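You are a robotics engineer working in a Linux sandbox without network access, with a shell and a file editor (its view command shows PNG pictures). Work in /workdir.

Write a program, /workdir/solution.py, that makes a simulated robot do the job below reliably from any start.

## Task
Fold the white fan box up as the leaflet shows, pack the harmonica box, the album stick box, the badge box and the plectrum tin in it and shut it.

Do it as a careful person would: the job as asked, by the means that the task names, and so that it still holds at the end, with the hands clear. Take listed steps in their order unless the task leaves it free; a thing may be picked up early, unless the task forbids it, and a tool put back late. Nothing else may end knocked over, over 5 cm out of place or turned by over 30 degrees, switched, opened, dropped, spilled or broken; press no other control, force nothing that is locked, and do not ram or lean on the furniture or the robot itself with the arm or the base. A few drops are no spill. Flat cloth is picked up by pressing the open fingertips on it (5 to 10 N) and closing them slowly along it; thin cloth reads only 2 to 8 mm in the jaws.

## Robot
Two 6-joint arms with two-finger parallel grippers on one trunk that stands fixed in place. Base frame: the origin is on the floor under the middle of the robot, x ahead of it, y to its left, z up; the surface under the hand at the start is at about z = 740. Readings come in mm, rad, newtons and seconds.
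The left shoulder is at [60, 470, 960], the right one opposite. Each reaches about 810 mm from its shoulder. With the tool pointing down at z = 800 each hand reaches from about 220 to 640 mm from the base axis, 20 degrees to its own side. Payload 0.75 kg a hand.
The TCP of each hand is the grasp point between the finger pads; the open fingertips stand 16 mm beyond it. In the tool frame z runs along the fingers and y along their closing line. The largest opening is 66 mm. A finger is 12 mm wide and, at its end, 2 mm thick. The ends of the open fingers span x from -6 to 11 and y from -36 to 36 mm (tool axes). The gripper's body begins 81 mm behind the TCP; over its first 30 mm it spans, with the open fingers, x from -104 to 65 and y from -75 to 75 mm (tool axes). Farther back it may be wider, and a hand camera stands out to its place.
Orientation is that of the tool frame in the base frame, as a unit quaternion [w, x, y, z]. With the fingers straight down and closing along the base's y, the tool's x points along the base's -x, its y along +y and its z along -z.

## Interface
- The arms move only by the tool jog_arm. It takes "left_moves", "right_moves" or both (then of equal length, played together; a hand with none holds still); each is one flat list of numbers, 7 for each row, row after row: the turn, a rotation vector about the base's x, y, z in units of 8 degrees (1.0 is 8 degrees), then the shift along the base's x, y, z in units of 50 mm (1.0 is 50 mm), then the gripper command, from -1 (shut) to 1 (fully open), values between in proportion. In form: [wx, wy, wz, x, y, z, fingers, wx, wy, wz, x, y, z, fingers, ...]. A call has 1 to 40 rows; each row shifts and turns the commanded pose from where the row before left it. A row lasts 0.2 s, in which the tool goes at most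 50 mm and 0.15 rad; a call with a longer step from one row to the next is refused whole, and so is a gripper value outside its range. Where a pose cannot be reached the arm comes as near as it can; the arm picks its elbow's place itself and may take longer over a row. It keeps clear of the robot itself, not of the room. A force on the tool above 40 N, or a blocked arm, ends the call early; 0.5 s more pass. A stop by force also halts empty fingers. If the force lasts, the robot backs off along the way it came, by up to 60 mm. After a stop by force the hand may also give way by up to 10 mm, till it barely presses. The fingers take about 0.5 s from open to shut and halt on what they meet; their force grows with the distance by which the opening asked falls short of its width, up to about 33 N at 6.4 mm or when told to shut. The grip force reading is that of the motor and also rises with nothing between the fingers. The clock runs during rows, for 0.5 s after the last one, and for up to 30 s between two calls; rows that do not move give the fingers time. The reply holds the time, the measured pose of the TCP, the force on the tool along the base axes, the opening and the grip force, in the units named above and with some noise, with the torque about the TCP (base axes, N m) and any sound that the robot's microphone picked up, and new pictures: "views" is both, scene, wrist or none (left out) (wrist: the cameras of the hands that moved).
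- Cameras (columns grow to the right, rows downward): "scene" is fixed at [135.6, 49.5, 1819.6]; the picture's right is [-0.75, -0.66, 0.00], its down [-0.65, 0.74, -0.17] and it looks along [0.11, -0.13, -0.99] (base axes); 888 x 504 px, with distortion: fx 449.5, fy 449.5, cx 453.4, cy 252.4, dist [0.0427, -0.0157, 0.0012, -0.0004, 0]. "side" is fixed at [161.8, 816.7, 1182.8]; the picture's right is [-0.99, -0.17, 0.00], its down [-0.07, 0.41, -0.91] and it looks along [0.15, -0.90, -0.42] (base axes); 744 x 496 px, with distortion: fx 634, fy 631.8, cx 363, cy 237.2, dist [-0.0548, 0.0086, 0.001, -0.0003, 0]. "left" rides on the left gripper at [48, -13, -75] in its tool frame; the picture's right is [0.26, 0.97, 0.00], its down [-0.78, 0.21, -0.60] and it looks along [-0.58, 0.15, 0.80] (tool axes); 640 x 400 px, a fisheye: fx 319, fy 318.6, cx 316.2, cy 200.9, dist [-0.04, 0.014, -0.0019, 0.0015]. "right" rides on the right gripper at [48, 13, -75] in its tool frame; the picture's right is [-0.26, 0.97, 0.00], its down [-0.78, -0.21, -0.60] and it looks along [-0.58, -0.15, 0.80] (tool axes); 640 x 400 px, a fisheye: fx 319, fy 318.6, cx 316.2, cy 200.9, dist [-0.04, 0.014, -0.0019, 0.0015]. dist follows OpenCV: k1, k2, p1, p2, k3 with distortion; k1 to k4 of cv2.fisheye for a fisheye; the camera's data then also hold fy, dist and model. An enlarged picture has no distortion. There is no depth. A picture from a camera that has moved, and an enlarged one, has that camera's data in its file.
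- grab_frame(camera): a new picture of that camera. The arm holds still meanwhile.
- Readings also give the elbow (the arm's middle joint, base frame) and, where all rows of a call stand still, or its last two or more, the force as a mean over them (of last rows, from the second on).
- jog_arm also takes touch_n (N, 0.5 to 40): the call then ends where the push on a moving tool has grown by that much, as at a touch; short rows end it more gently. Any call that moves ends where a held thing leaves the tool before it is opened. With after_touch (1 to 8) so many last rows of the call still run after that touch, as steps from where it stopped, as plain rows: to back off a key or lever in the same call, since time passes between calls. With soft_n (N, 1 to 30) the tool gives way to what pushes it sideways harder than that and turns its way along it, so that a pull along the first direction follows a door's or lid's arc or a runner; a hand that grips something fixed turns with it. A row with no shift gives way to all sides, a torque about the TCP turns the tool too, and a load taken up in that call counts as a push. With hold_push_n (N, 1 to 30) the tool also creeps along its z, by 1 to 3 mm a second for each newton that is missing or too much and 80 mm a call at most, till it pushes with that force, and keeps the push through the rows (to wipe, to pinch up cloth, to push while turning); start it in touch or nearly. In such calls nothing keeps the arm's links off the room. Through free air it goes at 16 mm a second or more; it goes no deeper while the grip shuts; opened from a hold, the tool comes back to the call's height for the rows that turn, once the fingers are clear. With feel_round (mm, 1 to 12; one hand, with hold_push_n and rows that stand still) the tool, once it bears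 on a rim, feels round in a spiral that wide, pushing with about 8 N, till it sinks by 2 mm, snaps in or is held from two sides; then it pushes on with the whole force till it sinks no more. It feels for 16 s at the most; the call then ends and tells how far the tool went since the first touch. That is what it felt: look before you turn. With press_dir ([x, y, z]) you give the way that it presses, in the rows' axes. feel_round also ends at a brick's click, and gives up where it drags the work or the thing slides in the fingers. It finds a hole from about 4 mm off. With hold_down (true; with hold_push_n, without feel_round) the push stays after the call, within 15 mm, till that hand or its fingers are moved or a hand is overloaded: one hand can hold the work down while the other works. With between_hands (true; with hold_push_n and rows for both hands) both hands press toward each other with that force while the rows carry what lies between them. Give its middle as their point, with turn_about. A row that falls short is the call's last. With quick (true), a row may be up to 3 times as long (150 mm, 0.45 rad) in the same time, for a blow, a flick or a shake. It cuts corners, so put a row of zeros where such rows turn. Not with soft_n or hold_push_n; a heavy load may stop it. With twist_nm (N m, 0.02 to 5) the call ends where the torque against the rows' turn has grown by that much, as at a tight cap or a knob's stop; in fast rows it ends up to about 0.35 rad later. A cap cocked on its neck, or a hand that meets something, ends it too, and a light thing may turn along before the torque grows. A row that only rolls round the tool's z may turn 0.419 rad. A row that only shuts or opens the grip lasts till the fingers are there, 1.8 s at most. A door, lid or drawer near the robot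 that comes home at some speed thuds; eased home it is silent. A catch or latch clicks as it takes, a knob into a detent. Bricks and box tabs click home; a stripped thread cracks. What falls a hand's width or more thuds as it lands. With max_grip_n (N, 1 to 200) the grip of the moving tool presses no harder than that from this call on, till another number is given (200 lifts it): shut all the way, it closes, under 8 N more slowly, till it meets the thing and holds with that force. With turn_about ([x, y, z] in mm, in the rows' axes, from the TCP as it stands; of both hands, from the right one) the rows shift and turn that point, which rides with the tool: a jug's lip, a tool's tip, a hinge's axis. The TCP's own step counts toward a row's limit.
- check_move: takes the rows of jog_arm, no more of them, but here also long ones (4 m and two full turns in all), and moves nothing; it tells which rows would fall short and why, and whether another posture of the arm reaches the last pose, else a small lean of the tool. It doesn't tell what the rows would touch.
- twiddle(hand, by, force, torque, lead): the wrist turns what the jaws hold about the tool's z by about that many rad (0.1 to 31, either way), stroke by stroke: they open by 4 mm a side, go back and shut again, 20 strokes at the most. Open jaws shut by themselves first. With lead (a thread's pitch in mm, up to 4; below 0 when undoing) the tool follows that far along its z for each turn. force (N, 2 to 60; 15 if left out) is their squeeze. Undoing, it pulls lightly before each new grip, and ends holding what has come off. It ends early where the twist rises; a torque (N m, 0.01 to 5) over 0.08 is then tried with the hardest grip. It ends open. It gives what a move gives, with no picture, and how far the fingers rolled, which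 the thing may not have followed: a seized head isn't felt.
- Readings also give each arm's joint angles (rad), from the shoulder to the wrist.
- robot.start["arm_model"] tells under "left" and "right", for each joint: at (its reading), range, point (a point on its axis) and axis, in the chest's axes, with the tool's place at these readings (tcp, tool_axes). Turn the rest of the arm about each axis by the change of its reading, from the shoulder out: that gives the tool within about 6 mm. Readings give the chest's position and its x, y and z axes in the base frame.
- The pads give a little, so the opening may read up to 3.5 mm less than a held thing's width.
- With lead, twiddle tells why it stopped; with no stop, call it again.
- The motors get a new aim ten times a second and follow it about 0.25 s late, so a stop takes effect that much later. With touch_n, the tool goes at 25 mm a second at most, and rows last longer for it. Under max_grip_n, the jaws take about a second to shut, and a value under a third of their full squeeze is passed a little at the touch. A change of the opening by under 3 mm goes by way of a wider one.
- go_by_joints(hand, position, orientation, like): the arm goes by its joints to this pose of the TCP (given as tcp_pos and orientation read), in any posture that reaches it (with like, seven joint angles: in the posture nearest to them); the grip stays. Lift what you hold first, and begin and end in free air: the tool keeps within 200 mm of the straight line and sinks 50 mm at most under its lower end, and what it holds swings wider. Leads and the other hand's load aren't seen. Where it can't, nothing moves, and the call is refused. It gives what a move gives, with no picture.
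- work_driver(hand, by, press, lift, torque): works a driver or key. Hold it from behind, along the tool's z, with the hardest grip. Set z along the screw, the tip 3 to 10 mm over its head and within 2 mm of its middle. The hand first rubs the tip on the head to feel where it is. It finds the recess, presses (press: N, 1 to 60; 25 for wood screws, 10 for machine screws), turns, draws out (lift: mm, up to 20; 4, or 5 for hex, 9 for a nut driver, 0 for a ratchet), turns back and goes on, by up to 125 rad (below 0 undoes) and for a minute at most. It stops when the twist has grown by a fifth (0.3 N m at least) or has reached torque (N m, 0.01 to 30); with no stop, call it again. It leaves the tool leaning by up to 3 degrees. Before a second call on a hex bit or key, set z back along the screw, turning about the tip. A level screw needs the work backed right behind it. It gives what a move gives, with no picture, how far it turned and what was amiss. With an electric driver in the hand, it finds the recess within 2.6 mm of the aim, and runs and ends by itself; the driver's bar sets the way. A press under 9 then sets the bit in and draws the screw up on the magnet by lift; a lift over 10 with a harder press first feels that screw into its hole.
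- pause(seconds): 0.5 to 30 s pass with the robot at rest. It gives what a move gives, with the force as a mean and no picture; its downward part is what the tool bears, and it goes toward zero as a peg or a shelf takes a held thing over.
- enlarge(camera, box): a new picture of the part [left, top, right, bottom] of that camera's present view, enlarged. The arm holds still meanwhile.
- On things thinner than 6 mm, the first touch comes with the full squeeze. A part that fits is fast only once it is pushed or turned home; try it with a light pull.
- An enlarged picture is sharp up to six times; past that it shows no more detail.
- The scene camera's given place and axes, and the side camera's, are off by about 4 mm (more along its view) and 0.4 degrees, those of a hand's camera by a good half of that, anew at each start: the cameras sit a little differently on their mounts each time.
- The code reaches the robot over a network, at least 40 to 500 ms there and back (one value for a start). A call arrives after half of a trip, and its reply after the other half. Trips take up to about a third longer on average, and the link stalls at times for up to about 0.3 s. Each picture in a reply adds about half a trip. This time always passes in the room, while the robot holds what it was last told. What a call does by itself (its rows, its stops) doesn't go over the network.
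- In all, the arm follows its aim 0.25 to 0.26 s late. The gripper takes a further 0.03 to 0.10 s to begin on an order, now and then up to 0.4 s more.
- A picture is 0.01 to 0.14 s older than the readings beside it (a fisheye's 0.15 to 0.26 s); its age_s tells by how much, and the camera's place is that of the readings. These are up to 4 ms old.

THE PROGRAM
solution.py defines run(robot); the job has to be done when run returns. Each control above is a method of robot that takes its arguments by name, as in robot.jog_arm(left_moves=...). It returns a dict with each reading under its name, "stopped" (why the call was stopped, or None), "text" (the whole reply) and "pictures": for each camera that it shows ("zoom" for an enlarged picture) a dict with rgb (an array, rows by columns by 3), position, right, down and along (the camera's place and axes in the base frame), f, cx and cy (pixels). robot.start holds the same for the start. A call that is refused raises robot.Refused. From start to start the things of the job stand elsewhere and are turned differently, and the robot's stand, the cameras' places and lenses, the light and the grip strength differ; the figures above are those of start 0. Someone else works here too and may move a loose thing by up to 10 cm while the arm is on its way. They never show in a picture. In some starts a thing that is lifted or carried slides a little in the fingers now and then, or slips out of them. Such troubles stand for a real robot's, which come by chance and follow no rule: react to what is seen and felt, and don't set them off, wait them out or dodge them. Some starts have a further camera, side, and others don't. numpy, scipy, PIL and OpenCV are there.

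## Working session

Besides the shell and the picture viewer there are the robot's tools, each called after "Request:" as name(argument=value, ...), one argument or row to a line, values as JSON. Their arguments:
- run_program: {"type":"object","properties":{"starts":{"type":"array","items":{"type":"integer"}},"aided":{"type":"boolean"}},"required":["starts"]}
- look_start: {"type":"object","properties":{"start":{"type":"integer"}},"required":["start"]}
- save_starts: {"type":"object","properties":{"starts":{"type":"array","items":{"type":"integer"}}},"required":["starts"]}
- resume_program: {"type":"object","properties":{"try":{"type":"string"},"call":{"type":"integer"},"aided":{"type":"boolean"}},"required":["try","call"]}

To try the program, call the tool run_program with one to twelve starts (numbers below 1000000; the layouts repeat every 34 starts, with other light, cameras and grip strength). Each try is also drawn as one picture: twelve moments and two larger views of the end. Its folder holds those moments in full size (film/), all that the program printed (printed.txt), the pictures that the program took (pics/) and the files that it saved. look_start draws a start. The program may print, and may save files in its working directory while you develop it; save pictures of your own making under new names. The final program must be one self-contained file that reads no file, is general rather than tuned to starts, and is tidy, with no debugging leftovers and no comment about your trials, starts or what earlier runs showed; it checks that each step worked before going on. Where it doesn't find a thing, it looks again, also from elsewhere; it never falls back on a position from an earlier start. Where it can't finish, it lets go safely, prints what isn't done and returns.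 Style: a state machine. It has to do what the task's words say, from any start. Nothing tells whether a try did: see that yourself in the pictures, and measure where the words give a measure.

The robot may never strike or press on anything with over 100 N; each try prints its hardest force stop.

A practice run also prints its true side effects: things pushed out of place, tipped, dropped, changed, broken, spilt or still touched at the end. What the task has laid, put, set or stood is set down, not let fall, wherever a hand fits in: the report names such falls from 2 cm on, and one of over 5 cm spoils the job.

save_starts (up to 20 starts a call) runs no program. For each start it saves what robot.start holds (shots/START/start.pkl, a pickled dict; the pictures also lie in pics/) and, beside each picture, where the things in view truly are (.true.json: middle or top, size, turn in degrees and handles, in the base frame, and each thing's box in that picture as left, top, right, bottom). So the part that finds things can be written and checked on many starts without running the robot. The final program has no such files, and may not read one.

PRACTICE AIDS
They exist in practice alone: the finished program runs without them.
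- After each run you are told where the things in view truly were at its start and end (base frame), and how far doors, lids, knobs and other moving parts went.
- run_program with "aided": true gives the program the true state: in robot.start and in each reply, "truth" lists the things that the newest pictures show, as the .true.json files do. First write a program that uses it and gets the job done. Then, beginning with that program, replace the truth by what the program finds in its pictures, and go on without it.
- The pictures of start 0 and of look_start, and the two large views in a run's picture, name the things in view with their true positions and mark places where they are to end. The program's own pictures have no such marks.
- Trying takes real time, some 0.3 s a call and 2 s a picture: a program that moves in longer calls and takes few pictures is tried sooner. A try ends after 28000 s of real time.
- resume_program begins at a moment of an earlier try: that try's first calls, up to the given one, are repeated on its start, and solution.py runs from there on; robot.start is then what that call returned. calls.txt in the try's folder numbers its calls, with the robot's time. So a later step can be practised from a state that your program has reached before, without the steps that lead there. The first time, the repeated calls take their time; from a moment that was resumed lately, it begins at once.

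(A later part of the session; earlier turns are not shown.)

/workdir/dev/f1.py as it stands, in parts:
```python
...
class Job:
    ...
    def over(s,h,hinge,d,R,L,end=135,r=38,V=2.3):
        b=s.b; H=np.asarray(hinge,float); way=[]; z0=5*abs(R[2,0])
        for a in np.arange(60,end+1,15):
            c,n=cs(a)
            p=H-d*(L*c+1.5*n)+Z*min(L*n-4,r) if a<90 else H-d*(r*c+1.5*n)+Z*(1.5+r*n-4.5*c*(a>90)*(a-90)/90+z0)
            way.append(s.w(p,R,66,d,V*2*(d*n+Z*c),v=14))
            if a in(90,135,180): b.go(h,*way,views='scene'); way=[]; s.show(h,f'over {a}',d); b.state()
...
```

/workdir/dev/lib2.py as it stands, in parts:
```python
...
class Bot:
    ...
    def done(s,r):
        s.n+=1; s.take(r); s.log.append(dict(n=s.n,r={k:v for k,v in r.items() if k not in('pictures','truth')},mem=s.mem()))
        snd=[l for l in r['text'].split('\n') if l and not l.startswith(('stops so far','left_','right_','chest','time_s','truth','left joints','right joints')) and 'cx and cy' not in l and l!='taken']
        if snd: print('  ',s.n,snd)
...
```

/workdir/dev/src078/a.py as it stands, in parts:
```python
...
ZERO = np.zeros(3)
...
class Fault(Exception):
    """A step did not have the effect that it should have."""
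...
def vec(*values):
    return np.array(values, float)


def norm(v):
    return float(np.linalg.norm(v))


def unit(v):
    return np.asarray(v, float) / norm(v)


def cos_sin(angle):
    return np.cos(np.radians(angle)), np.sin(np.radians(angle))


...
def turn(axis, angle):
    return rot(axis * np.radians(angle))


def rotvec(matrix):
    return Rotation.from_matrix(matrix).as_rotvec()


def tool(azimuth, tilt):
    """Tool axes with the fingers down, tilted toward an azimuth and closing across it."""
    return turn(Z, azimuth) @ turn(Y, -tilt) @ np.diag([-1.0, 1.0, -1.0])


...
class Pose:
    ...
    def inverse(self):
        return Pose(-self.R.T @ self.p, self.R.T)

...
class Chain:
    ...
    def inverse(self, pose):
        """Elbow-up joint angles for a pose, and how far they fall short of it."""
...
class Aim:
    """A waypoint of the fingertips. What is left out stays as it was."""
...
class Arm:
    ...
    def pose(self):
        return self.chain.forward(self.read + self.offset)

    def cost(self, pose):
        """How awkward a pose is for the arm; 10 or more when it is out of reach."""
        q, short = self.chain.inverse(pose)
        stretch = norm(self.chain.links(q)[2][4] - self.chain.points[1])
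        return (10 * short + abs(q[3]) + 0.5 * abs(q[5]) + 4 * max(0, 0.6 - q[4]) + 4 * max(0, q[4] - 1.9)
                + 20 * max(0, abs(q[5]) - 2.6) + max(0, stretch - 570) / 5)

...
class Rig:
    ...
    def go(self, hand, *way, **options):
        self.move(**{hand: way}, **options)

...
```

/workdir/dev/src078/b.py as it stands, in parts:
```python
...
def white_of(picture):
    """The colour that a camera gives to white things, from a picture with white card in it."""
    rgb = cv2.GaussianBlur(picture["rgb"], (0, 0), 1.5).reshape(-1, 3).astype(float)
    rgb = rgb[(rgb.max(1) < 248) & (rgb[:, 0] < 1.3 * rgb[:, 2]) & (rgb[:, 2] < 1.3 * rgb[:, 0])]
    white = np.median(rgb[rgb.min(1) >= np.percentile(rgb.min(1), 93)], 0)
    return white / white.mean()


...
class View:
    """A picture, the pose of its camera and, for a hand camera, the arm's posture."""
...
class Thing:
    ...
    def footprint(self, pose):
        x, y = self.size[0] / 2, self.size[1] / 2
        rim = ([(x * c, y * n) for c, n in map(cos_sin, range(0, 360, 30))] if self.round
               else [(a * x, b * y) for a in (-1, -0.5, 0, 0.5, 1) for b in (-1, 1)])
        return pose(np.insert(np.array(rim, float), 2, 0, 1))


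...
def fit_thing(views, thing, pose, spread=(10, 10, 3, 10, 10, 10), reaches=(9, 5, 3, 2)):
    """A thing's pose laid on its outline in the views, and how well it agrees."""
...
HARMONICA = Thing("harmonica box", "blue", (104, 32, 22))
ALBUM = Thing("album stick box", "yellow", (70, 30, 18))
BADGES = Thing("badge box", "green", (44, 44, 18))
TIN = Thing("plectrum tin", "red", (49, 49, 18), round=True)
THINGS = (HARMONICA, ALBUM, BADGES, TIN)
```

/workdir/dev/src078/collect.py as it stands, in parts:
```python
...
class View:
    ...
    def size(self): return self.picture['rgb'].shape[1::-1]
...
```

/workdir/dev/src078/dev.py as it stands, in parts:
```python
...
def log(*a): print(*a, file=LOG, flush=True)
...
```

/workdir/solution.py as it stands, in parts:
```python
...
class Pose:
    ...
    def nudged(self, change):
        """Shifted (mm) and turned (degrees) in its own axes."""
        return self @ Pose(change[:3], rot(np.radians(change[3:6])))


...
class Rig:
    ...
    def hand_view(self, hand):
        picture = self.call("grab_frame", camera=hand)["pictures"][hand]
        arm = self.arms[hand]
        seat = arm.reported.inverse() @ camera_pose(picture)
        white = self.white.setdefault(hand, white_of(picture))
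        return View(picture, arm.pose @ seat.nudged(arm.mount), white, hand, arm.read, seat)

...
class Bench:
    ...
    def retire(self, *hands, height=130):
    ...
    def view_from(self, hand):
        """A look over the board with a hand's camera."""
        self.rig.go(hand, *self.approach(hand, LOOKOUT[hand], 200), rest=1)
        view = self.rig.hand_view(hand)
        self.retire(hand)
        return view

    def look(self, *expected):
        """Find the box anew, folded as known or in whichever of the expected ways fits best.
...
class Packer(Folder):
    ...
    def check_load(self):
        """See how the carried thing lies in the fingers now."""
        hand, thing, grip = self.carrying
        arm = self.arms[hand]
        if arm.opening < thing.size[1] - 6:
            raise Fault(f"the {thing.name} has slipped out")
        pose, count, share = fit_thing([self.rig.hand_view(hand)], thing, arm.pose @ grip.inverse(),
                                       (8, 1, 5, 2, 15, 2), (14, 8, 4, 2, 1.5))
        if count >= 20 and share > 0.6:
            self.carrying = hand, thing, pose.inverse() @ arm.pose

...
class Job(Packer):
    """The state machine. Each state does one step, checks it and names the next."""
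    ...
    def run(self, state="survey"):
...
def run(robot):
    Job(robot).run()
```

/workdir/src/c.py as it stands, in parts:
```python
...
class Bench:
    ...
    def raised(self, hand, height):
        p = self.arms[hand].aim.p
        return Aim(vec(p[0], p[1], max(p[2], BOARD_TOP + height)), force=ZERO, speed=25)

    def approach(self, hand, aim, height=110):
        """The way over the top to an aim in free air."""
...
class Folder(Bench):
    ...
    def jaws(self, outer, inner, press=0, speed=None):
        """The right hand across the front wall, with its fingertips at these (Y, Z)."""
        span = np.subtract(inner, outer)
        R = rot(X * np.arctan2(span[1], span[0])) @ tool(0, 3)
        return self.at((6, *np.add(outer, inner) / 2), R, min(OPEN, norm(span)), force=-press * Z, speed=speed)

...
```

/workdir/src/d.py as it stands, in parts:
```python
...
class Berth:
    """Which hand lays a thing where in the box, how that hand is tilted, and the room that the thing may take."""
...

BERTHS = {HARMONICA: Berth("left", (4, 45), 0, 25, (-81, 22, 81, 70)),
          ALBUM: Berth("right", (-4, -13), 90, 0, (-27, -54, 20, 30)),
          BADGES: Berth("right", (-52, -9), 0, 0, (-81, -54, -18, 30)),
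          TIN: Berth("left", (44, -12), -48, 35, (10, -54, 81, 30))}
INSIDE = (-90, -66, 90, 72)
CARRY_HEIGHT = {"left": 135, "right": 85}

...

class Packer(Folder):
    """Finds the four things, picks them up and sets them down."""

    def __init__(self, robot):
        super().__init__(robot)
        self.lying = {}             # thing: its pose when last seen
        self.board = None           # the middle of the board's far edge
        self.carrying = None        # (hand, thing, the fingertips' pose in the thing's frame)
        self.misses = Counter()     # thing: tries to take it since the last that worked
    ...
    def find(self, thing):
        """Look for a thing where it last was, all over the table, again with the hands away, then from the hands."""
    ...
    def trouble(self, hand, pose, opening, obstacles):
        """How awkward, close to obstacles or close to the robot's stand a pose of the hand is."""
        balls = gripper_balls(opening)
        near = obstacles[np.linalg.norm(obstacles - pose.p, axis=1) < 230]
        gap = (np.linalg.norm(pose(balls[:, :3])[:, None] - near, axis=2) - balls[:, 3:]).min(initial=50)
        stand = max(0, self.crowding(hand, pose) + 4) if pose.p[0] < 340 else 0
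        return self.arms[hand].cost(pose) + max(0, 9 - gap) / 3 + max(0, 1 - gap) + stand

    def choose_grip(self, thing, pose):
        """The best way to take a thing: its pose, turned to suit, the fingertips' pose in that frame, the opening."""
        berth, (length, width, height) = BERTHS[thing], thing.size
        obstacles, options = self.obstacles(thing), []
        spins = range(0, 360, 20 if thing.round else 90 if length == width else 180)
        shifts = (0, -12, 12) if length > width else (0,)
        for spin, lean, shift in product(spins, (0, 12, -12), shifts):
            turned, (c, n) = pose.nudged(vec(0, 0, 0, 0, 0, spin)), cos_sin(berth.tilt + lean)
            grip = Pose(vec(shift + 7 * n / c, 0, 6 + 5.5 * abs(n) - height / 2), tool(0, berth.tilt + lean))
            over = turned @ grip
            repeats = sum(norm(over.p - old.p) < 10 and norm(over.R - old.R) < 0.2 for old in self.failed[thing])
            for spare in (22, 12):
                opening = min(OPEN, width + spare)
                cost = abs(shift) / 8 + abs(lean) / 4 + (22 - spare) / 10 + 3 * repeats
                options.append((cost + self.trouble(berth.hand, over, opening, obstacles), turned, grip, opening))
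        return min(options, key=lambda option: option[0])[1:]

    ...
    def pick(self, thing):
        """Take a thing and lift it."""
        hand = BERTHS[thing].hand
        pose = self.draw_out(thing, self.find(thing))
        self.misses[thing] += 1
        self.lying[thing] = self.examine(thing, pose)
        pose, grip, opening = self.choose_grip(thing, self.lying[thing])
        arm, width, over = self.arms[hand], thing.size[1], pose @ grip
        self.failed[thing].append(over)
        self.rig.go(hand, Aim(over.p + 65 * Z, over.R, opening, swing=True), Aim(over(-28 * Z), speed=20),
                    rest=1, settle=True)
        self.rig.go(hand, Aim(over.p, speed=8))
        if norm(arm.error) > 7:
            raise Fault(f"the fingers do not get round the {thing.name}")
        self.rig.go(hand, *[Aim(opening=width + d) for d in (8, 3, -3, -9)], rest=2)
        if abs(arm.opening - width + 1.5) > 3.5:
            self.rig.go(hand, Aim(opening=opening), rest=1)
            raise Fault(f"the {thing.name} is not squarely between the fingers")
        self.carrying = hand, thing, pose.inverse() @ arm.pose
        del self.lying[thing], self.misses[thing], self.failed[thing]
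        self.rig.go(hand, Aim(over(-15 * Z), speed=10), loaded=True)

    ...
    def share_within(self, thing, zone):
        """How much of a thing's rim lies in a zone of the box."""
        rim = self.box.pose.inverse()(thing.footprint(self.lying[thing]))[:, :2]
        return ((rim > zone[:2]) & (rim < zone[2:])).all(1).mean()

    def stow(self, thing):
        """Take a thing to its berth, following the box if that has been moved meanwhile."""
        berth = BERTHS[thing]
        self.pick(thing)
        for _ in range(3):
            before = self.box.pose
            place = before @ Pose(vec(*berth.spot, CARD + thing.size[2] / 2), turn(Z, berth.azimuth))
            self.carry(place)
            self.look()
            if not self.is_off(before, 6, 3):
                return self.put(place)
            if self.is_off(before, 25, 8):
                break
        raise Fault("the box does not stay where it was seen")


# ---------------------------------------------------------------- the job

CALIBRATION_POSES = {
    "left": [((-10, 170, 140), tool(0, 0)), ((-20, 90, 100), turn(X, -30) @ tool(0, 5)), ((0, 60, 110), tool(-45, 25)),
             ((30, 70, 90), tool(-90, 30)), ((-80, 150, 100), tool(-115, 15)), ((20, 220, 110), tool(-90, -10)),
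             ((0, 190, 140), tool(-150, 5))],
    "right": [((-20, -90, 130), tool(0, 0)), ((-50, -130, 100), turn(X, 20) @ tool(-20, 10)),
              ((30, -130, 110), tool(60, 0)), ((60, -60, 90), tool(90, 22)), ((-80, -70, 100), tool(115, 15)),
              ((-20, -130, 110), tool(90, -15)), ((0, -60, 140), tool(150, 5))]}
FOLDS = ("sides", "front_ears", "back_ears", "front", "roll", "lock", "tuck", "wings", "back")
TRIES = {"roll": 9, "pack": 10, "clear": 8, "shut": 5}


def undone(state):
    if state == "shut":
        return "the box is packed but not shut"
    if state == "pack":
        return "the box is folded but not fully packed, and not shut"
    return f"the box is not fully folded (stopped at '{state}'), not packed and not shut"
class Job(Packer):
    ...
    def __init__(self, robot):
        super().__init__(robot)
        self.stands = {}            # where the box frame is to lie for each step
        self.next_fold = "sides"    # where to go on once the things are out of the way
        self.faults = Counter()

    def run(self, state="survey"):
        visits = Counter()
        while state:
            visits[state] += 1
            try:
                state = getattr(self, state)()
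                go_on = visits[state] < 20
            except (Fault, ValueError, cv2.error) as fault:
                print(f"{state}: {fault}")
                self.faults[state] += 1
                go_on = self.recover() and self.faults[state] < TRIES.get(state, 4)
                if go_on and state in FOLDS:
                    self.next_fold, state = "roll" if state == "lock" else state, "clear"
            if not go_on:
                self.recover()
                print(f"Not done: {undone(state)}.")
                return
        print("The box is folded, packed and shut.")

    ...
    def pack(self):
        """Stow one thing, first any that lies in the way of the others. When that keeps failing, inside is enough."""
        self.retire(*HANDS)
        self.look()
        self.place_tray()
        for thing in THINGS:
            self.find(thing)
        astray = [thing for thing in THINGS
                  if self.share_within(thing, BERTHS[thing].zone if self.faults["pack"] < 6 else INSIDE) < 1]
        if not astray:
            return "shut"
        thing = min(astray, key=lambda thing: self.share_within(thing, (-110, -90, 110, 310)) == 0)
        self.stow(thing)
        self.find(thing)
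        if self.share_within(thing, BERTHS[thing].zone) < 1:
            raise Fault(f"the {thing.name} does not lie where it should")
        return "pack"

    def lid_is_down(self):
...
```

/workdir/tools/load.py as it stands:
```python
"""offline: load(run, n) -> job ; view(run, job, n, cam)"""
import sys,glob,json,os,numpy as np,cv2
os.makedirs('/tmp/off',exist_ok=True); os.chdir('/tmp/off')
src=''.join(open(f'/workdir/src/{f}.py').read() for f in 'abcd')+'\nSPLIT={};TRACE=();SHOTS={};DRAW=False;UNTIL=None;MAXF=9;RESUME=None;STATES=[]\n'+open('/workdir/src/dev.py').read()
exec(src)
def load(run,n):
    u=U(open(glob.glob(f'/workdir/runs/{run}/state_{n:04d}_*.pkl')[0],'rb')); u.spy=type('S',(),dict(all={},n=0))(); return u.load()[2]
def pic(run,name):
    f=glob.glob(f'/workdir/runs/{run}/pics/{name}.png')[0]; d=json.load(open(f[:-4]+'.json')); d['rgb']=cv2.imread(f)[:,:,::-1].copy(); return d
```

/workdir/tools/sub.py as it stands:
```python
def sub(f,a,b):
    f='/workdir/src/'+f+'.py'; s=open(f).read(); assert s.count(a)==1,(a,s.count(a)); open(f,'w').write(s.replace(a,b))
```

View /tmp/s1.png

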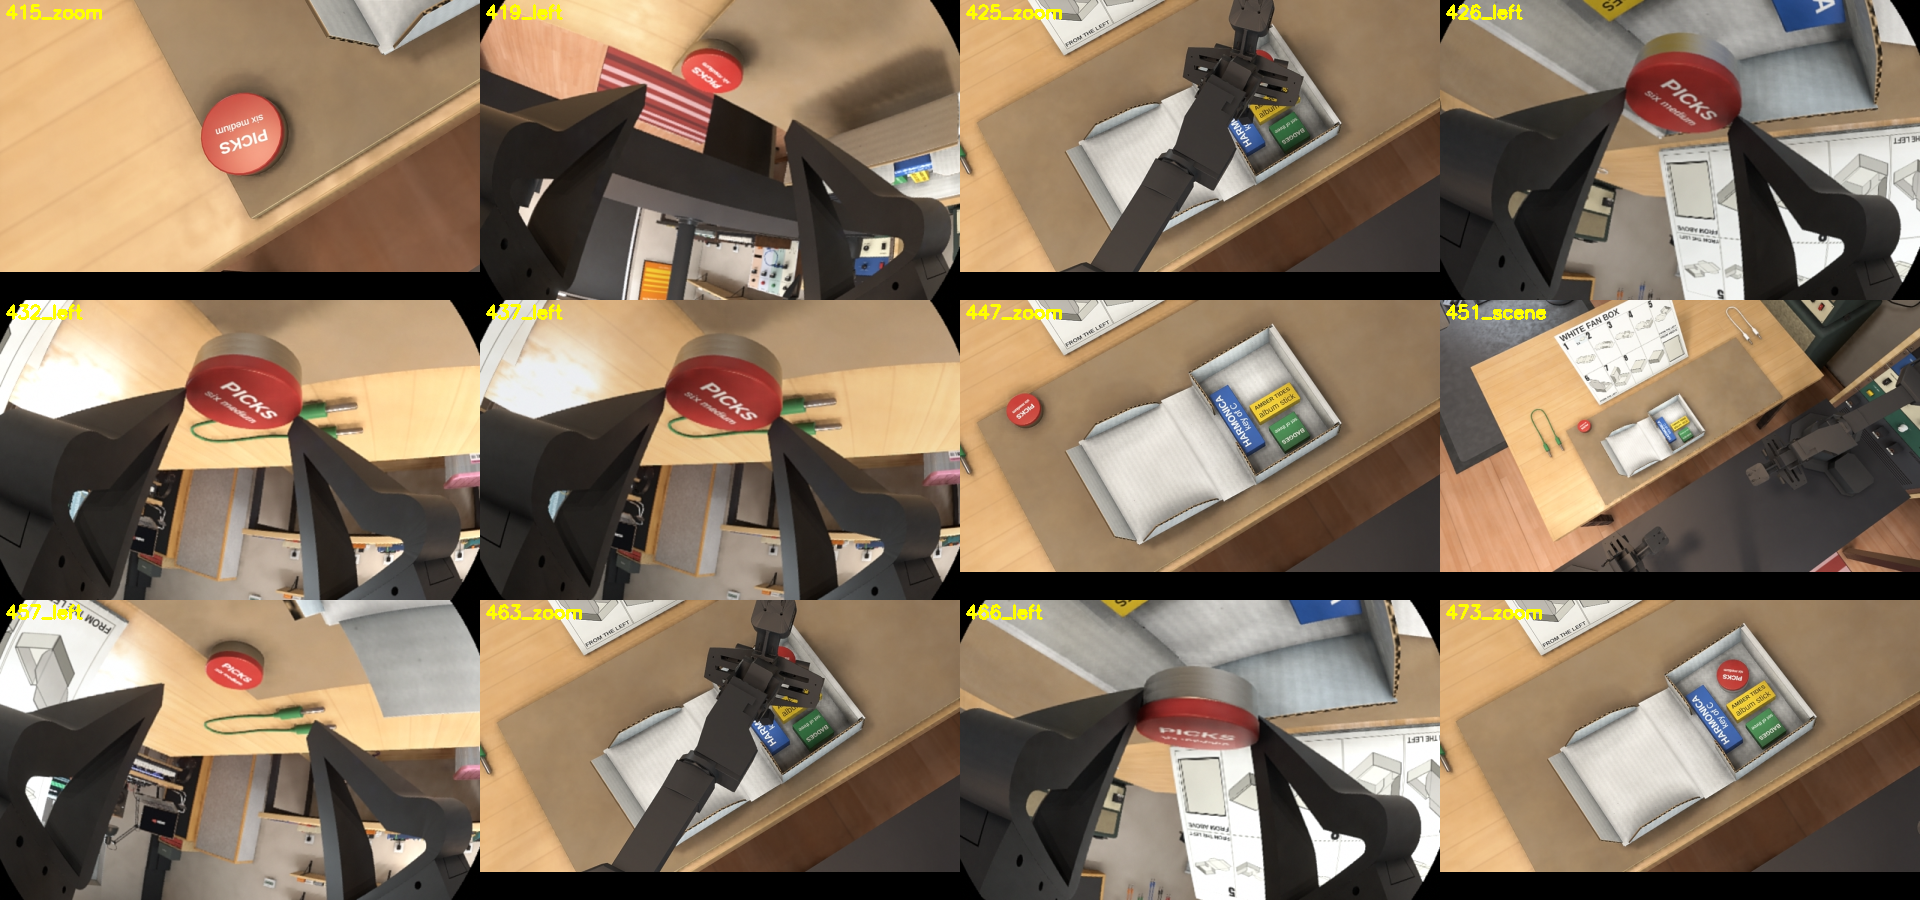

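```bash
cd /workdir; cat > /tmp/e.py <<'EOF'
exec(open('tools/sub.py').read())
sub('b','''               else [(a * x, b * y) for a in (-1, -0.5, 0, 0.5, 1) for b in (-1, 1)])''',
'''               else [p for a in np.linspace(-1, 1, 9) for b in (-1, 1) for p in ((a * x, b * y), (b * x, a * y))])''')
sub('b','range(0, 360, 30))] if self.round','range(0, 360, 15))] if self.round')
sub('d','''BERTHS = {HARMONICA: Berth("left", (4, 45), 0, 25, (-81, 22, 81, 70)),
          ALBUM: Berth("right", (-4, -13), 90, 0, (-27, -54, 20, 30)),
          BADGES: Berth("right", (-52, -9), 0, 0, (-81, -54, -18, 30)),
          TIN: Berth("left", (44, -12), -48, 35, (10, -54, 81, 30))}
INSIDE = (-90, -66, 90, 72)
''','''BERTHS = {HARMONICA: Berth("left", (4, 46), 0, 25, (-81, 24, 81, 70)),
          ALBUM: Berth("right", (-8, -10.5), 90, 0, (-29, -55, 15, 32)),
          BADGES: Berth("right", (-54, -9), 0, 0, (-81, -55, -18, 32)),
          TIN: Berth("left", (48, -14), -48, 35, (10, -55, 81, 32))}
CLEAR_OF_LID = (-81, -55, 81, 70)   # the wings come down along the sides, the flap along the front
INSIDE = (-94, -68, 94, 74)
''')
sub('d','''        """How awkward, close to obstacles or close to the robot's stand a pose of the hand is."""''',
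'''        """How awkward a pose of the hand is, how close to obstacles or the stand, and whether any lie in the jaws."""''')
sub('d','''        return self.arms[hand].cost(pose) + max(0, 9 - gap) / 3 + max(0, 1 - gap) + stand
''','''        caught = (abs(pose.inverse()(near) + 35 * Z) < (10, opening / 2, 40)).all(1).any()
        return self.arms[hand].cost(pose) + max(0, 9 - gap) / 3 + max(0, 1 - gap) + stand + 40 * caught
''')
sub('d','''            for spare in (22, 12):''','''            for spare in (22, 12, 7):''')
sub('d','''cost = abs(shift) / 8 + abs(lean) / 4 + (22 - spare) / 10 + 3 * repeats''','''cost = abs(shift) / 8 + abs(lean) / 4 + 25 / spare + 3 * repeats''')
sub('d','''*[Aim(opening=width + d) for d in (8, 3, -3, -9)], rest=2)''','''*[Aim(opening=min(opening, width + d)) for d in (8, 3, -3, -9)], rest=2)''')
sub('d','''        raise Fault("the box does not stay where it was seen")

''','''        raise Fault("the box does not stay where it was seen")

    def way_to_berth(self, thing):
        """The shift and the least turn that would bring a thing to its berth."""
        berth, lying = BERTHS[thing], self.box.pose.inverse() @ self.lying[thing]
        period = 90 if thing.size[0] == thing.size[1] else 180
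        twist = (berth.azimuth - np.degrees(np.arctan2(lying.R[1, 0], lying.R[0, 0])) + period / 2) % period
        return self.box.pose.R @ vec(*berth.spot - lying.p[:2], 0), 0 if thing.round else twist - period / 2

    def nudge(self, thing):
        """Slide a thing over the box's floor to its berth, under the fingertips: beside it they find no room."""
        shift, twist = self.way_to_berth(thing)
        top, obstacles = self.lying[thing].p + (thing.size[2] / 2 + 1) * Z, self.obstacles(thing)
        R = min((self.box.pose.R @ tool(azimuth, 0) for azimuth in (0, 45, 90)),
                key=lambda R: self.trouble("right", Pose(top, R), 14, obstacles))
        self.rig.go("right", *self.approach("right", Aim(top + 12 * Z, R, 14), 85), rest=1, settle=True)
        self.rig.go("right", Aim(top, speed=5), Aim(force=-6 * Z), Aim(force=3 * unit(shift) - 6 * Z),
                    Aim(top + shift, turn(Z, twist) @ R, speed=3), Aim(), Aim(force=ZERO),
                    Aim(top + shift + 12 * Z, speed=5), self.raised("right", 85))

''')
sub('d','''        """Stow one thing, first any that lies in the way of the others. When that keeps failing, inside is enough."""''',
'''        """Stow one thing, first any that lies in the way of the others, or of the lid once all are in."""''')
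sub('d','''        astray = [thing for thing in THINGS
                  if self.share_within(thing, BERTHS[thing].zone if self.faults["pack"] < 6 else INSIDE) < 1]
        if not astray:
            return "shut"
        thing = min(astray, key=lambda thing: self.share_within(thing, (-110, -90, 110, 310)) == 0)
        self.stow(thing)
        self.find(thing)
        if self.share_within(thing, BERTHS[thing].zone) < 1:
            raise Fault(f"the {thing.name} does not lie where it should")
        return "pack"
''','''        inside = [thing for thing in THINGS if self.share_within(thing, INSIDE) == 1]
        astray = [thing for thing in THINGS if thing not in inside or self.handled[thing] < 6
                  and self.share_within(thing, CLEAR_OF_LID if inside == list(THINGS) else BERTHS[thing].zone) < 1]
        if not astray:
            return "shut"
        thing = min(astray, key=lambda thing: self.share_within(thing, (-110, -90, 110, 310)) == 0)
        shift, twist = self.way_to_berth(thing)
        self.handled[thing] += thing in inside
        if thing in inside and norm(shift) < 30 and abs(twist) < 30 and self.handled[thing] != 4:
            self.nudge(thing)
        else:
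            self.stow(thing)
        self.find(thing)
        if self.share_within(thing, INSIDE) < 1:
            raise Fault(f"the {thing.name} does not lie in the box")
        return "pack"
''')
sub('d','''        self.faults = Counter()

''','''        self.faults = Counter()
        self.handled = Counter()    # thing: tries to set it right inside the box

''')
sub('d','''                go_on = visits[state] < 20''','''                go_on = visits[state] < 30''')
EOF
python3 /tmp/e.py; cat src/dev.py; cat tools/build.py; awk 'length>120{print FILENAME": "FNR}' src/[a-d].py
```

```text
# ======== development only
import pickle, sys, base64, time, os, copyreg
np.set_printoptions(precision=1, suppress=True, linewidth=200)
LOG = open('log.txt', 'w')
def log(*a): print(*a, file=LOG, flush=True)
def short(k): return ''.join(w[0] for w in k.replace('white fan box ', '').split())
def mine(k): return k if isinstance(k, str) else ''.join(w[0] for w in k[0].split()) + '+-'[k[1] < 0]
class Spy:
    def __init__(s, robot, n=0):
        s.r = robot; s.n = n; s.start = robot.start; s.Refused = robot.Refused; s.truth = {}; s.t = 0
    def __getattr__(s, name):
        def f(**kw):
            try: r = getattr(s.r, name)(**kw)
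            except s.Refused as e: log('REFUSED', name, e); raise
            s.n += 1; s.t = r.get('time_s', s.t); s.grip = {h: r.get(h + '_grasp_force') for h in HANDS}; s.F = {h: np.array(r.get(h + '_wrist_force')) for h in HANDS}
            if r.get('truth') and r.get('pictures'): s.truth = {t['name']: t for t in r['truth']}; s.all.update(s.truth)
            if r['stopped'] or 'out of reach' in r['text']: log('  STOP', r['stopped'], [l for l in r['text'].splitlines() if 'reach' in l])
            for l in r['text'].splitlines():
                if 'heard' in l: log('  ', l)
            return r
        return f
    all = {}
    def state(s):
        b = s.truth.get('white fan box')
        return (f"{b['centre']} {b['yaw']} t{b.get('tilt')} " if b else '') + ' '.join(f"{short(k)}={t['now']:.0f}" for k, t in s.truth.items() if abs(t.get('now', 0)) >= 1)
def caller(skip=('go', 'move', 'dev_move', '<listcomp>')):
    f = sys._getframe(2)
    while f.f_code.co_name in skip: f = f.f_back
    return f.f_code.co_name, f.f_lineno
_move = Rig.move
def dev_move(self, rest=0, settle=False, loaded=False, exact=True, **ways):
    name, line = caller()
    parts = [ways]
    if name in SPLIT and not settle:
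        k = SPLIT[name]; parts = [{h: w[i:i + k] or [Aim()] for h, w in ways.items()} for i in range(0, max(map(len, ways.values())), k)]
    for i, part in enumerate(parts):
        try: _move(self, rest if i == len(parts) - 1 else 0, settle, loaded, exact, **part)
        finally:
            for h in part:
                a = self.arms[h]; B = JOB.box.pose if JOB.box else Pose(ZERO, np.eye(3))
                log(f'[{self.robot.n}] {self.robot.t:.0f}s {name}:{line} {h[0]}', B.inverse()(a.pose.p), 'err', a.error @ B.R, 'F', self.robot.F.get(h), 'w', a.opening, 'g', self.robot.grip.get(h))
        if name in SPLIT or name in TRACE:
            self.robot.grab_frame(camera='scene'); log('      true', self.robot.state())
            if name in SHOTS: shot(self, SHOTS[name])
def shot(rig, spec):
    cam, p, r = spec; c = SIDE if cam == 'side' else rig.scene
    if c is None: return
    uv = View(c, camera_pose(c), None).project(JOB.box.pose(vec(*p)) + r * np.vstack([np.eye(3), -np.eye(3)])); box = np.clip([uv.min(0), uv.max(0)], 0, c['rgb'].shape[1::-1]).astype(int)
    if (box[1] - box[0]).min() > 16: rig.robot.enlarge(camera=cam, box=box.ravel().tolist())
Rig.move = dev_move
_fit_box = fit_box; FITS = []
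def fit_box(*a, **k):
    r = _fit_box(*a, **k); FITS.append(f'{r[1]}/{r[2]:.2f}'); return r
_look = Bench.look
def look(self, *expected):
    FITS.clear(); t = time.process_time()
    try: _look(self, *expected)
    finally:
        b = self.box; log(f'[{self.rig.robot.n}] look', b.pose.p[:2], f'{np.degrees(rotvec(b.pose.R)[2]):.1f}', ' '.join(f'{mine(k)}={v:.0f}' for k, v in b.angles.items() if v and k not in self.locked), *FITS, f'cpu {time.process_time() - t:.1f}'); log('      true', self.rig.robot.state())
        if self.view is not None and DRAW:
            im = self.view.picture['rgb'].copy()
            for u in self.view.project(b.edges(self.view.pose.p)[0][0]): cv2.circle(im, tuple(np.round(u * 16).astype(int).tolist()), 14, (255, 0, 0), -1, cv2.LINE_AA, 4)
            cv2.imwrite(f'look{self.rig.robot.n:04d}.jpg', im[:, :, ::-1])
Bench.look = look
_ws = white_share
def white_share(view, box, angles):
    r = _ws(view, box, angles); log('   white share', angles, round(float(r), 2)); return r
def said(cls, name):
    old = getattr(cls, name)
    def f(self, thing, *a, **k):
        r = old(self, thing, *a, **k); t = self.rig.robot.all.get(thing.name, {})
        log(f'   {name} {thing.name} {thing.size[2]}', *(('None',) if r is None else (r.p, f'yaw {np.degrees(np.arctan2(r.R[1, 0], r.R[0, 0])):.0f} tilt', np.degrees(r.R[:2, 2]))), '| true', t.get('centre'), t.get('yaw'), t.get('tilt')); return r
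    setattr(cls, name, f)
said(Packer, 'find'); said(Packer, 'sight'); said(Packer, 'choose_parking')
_cl = Packer.check_load
def check_load(self):
    g = self.carrying[2]; _cl(self); d = self.carrying[2] @ g.inverse(); log('   load', d.p, np.degrees(rotvec(d.R)))
Packer.check_load = check_load
class Stop(Exception): pass
class P(pickle.Pickler):
    def persistent_id(s, o):
        if isinstance(o, Spy): return 'robot'
        if isinstance(o, View): return 'none'
        if isinstance(o, Thing): return o.name
        if isinstance(o, np.ndarray) and o.size > 100000: return 'img %d %d' % o.shape[:2]
        if isinstance(o, type) and globals().get(o.__name__) is o and o.__name__ in ('Pose', 'Aim', 'Arm', 'Chain', 'Rig', 'Box', 'Job'): return 'cls ' + o.__name__
class U(pickle.Unpickler):
    def persistent_load(s, k):
        if k.startswith('img'): return np.zeros((*map(int, k.split()[1:]), 3), np.uint8)
        if k.startswith('cls'): return globals()[k[4:]]
        return {'robot': s.spy, 'none': None, **{t.name: t for t in THINGS}}[k]
def staged(name):
    old = getattr(Job, name)
    def f(self):
        n = self.rig.robot.n
        with open(f'state_{n:04d}_{name}.pkl', 'wb') as o: P(o).dump((name, n, self, SIDE))
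        log(f'=== {name} [{n}] {self.rig.robot.t:.0f}s')
        if name == UNTIL: raise Stop
        try: return old(self)
        except Fault as e:
            log('FAULT', e); self.nf = getattr(self, 'nf', 0) + 1
            if self.nf > MAXF: print('fault', name, e); self.rig.robot.grab_frame(camera='scene'); log('      true', self.rig.robot.state()); raise Stop
            raise
    setattr(Job, name, f)
for _n in STATES: staged(_n)
def run(robot):
    global JOB, SIDE
    import io, zlib
    spy = Spy(robot)
    if RESUME:
        u = U(io.BytesIO(zlib.decompress(base64.b64decode(RESUME[min(RESUME, key=lambda t: abs(t - robot.start['time_s']))])))); u.spy = spy; state, spy.n, JOB, SIDE = u.load(); JOB.nf = 0
        for k, v in Job.__new__(Job).__dict__.items(): JOB.__dict__.setdefault(k, v)
    else: JOB = Job(spy); state = 'survey'; SIDE = robot.start['pictures'].get('side')
    try: HOOK(JOB) if 'HOOK' in globals() else JOB.run(state)
    except Stop: pass
    log('END', spy.n, spy.t, spy.state())
"""build.py final | build.py dev [key=value ...] [resume=run_start/call]"""
import sys,glob,zlib,base64,re
src=''.join(open(f'/workdir/src/{f}.py').read() for f in 'abcd')
if sys.argv[1]=='dev':
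    o=dict(SPLIT='{}',TRACE='()',SHOTS='{}',DRAW='True',UNTIL='None',MAXF='99',RESUME='None')
    for a in sys.argv[2:]:
        k,v=a.split('=',1)
        if k=='resume':
            R={}
            for w in v.split(','):
                run,n=w.split('/'); f=glob.glob(f'/workdir/runs/{run}/state_{int(n):04d}_*.pkl')[0]
                t=int(re.search(rf'=== \w+ \[{n}\] (\d+)s',open(f'/workdir/runs/{run}/log.txt').read())[1]); R[t]=base64.b64encode(zlib.compress(open(f,'rb').read()))
            o['RESUME']=repr(R)
        else: o[k]=repr(v) if k=='UNTIL' else v
    states=sorted(set(re.findall(r'(?:return|-?1,) "([a-z_]+)"\)?\n',src[src.index('class Job'):]))|{'survey','sides','front_ears','back_ears','front'})
    src+='\n'+''.join(f'{k}={v}\n' for k,v in o.items())+f'STATES={states}\n'+open('/workdir/src/dev.py').read(); print(states)
open('/workdir/solution.py','w').write(src); compile(src,'s','exec')
```

```bash
cd /workdir; cat > /tmp/e.py <<'EOF'
exec(open('tools/sub.py').read())
sub('d','''        """How awkward a pose of the hand is, how close to obstacles or the stand, and whether any lie in the jaws."""''',
'''        """How awkward, close to obstacles or close to the robot's stand a pose of the hand is."""''')
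sub('d','''        caught = (abs(pose.inverse()(near) + 35 * Z) < (10, opening / 2, 40)).all(1).any()
        return self.arms[hand].cost(pose) + max(0, 9 - gap) / 3 + max(0, 1 - gap) + stand + 40 * caught
''','''        return (self.arms[hand].cost(pose) + max(0, 9 - gap) / 3 + max(0, 1 - gap) + stand
                + 40 * in_jaws(pose, opening, near))
''')
sub('d','''class Packer(Folder):''','''def in_jaws(pose, opening, points):
    """Whether any of the points lies between the fingers."""
    return (abs(pose.inverse()(points) + 35 * Z) < (10, opening / 2, 40)).all(1).any()


class Packer(Folder):''')
sub('d','''        self.failed[thing].append(over)
''','''        self.failed[thing].append(over)
        if in_jaws(over, thing.size[1] + 7, self.obstacles(thing)):
            raise Fault(f"the fingers would take more than the {thing.name}")
''')
sub('d','norm(shift) < 30 and abs(twist) < 30 and','norm(shift) < 45 and abs(twist) <= 45 and')
EOF
python3 /tmp/e.py; cat > /tmp/t2.py <<'EOF'
exec(open('/workdir/tools/load.py').read())
import time
f=sorted(glob.glob('/workdir/runs/077_start90/state_*_pack.pkl'))[-1]
J=load('077_start90',int(f.split('state_')[1][:4])); J.misses=Counter(); J.failed=defaultdict(list)
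B=J.box.pose
P=lambda t,x,y,a:B@Pose(vec(x,y,3+t.size[2]/2),turn(Z,a))
J.lying={HARMONICA:P(HARMONICA,4,46,0),ALBUM:P(ALBUM,-8,-20,90),BADGES:P(BADGES,-63,-9,3),TIN:P(TIN,58,-14,0)}
for t in THINGS:
    t0=time.time(); pose,g,o=J.choose_grip(t,J.lying[t]); over=B.inverse()@pose@g
    print(t.name,over.p,'close',over.R[:,1].round(2),'z',over.R[:,2].round(2),o,in_jaws(pose@g,t.size[1]+7,J.obstacles(t)),round(time.time()-t0,2),J.way_to_berth(t))
    top=J.lying[t].p+(t.size[2]/2+1)*Z
    print('   nudge',[round(J.trouble('right',Pose(top,B.R@tool(a,0)),14,J.obstacles(t)),1) for a in (0,45,90)])
# load check on the slid tin
st=json.load(open(sorted(glob.glob('/workdir/start0/pics/000_left.json'))[0]))
seat=Pose(vec(48,-13,-75-16),Rotation.from_matrix(np.array([[.26,.97,0],[-.78,.21,-.6],[-.58,.15,.8]]).T).as_matrix())
for n in ('426_left','432_left','466_left'):
    p=pic('078_start105',n); v=View(p,seat,white_of(pic('078_start105','426_left')))
    c,s=cos_sin(35); grip=Pose(vec(7*s/c,0,6+5.5*s-9),tool(0,35))
    for dz in (0,10,20):
        pose,cnt,sh=fit_thing([v],TIN,Pose(dz*Z,np.eye(3))@grip.inverse(),(8,1,5,2,15,2),(14,8,4,2,1.5)); d=grip@pose
        print(n,dz,cnt,round(sh,2),d.p,np.degrees(rotvec(d.R)))
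EOF
python3 /tmp/t2.py
```

```text
harmonica box [ 7.3 46.  11.3] close [0. 1. 0.] z [ 0.4  0.  -0.9] 39 False 0.13 (array([ 0., -0.,  0.]), np.float64(0.0))
   nudge [np.float64(1.0), np.float64(0.4), np.float64(1.5)]
album stick box [ -8. -20.   9.] close [-1.  0.  0.] z [ 0.  0. -1.] 42 False 0.09 (array([-0.1,  9.5,  0. ]), np.float64(0.0))
   nudge [np.float64(0.9), np.float64(0.4), np.float64(1.6)]
badge box [-63.  -9.   9.] close [-0.1  1.   0. ] z [ 0.  0. -1.] 56 False 0.09 (array([9. , 0.1, 0. ]), np.float64(-3.0))
   nudge [np.float64(1.1), np.float64(3.1), np.float64(3.9)]
plectrum tin [ 61.8 -17.2  12.2] close [0.6 0.8 0. ] z [ 0.4 -0.4 -0.8] 61 False 0.45 (array([-10. ,  -0.1,   0. ]), 0)
   nudge [np.float64(0.8), np.float64(1.6), np.float64(2.5)]
426_left 0 28 0.64 [  8.9   0.4 -12.8] [ 0.2  4.8 -0. ]
426_left 10 41 0.98 [ -2.   -0.5 -12.6] [  1.  -11.    0.1]
426_left 20 41 0.95 [ -1.1  -0.4 -13.1] [  1.  -11.7   0.1]
432_left 0 25 0.56 [  7.5   0.1 -12. ] [-0.7 12.1  0.1]
432_left 10 43 0.96 [ -3.4  -0.4 -12.7] [ 0.8 -5.8  0. ]
432_left 20 43 0.96 [ -2.6  -0.3 -13.3] [ 0.9 -6.4  0.1]
466_left 0 25 0.78 [-2.1 -0.2 -0.2] [-1.9  0.9  0. ]
466_left 10 25 0.69 [ 0.6  0.3 -1.5] [-1.6 -0.  -0. ]
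466_left 20 25 0.57 [  7.9   0.6 -10. ] [-2.4  8.   0.2]
```

```bash
cd /workdir; cat > /tmp/e.py <<'EOF'
exec(open('tools/sub.py').read())
sub('d','''        pose, count, share = fit_thing([self.rig.hand_view(hand)], thing, arm.pose @ grip.inverse(),
                                       (8, 1, 5, 2, 15, 2), (14, 8, 4, 2, 1.5))
''','''        view = self.rig.hand_view(hand)
        guesses = [arm.pose.nudged(vec(0, 0, slid, 0, 0, 0)) @ grip.inverse() for slid in (0, 10)]
        pose, count, share = max((fit_thing([view], thing, guess, (8, 1, 5, 2, 15, 2), (14, 8, 4, 2, 1.5))
                                  for guess in guesses), key=lambda f: f[1] * f[2])
''')
EOF
python3 /tmp/e.py; cp solution.py dev/final078.py; python3 tools/build.py dev; cat >> solution.py <<'EOF'

def HOOK(J):
    old = Job.pack; done = []
    def where(tag):
        log('  WHERE', tag, *[f"{t.name[0]} {J.box.pose.inverse()(J.lying[t].p)[:2].round()} tw {J.way_to_berth(t)[1]:.0f}" for t in THINGS], 'box', J.box.pose.p[:2])
    def pack(self):
        r = old(self)
        if r == 'shut': where('packed')
        if r == 'shut' and not done:
            done.append(1)
            for t, spot, az in ((ALBUM, (-8, -25), 95), (BADGES, (-63, -16), 5), (TIN, (60, -22), -48)):
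                keep = BERTHS[t]; BERTHS[t] = replace(keep, spot=spot, azimuth=az)
                self.nudge(t); BERTHS[t] = keep; self.retire('right'); self.look(); self.find(t); where('displaced ' + t.name[0])
            return 'pack'
        return r
    Job.pack = pack
    J.run()
EOF
```

```text
['back', 'back_ears', 'calibrate', 'clear', 'front', 'front_ears', 'lock', 'pack', 'plan', 'roll', 'shut', 'sides', 'survey', 'tuck', 'wings']
```

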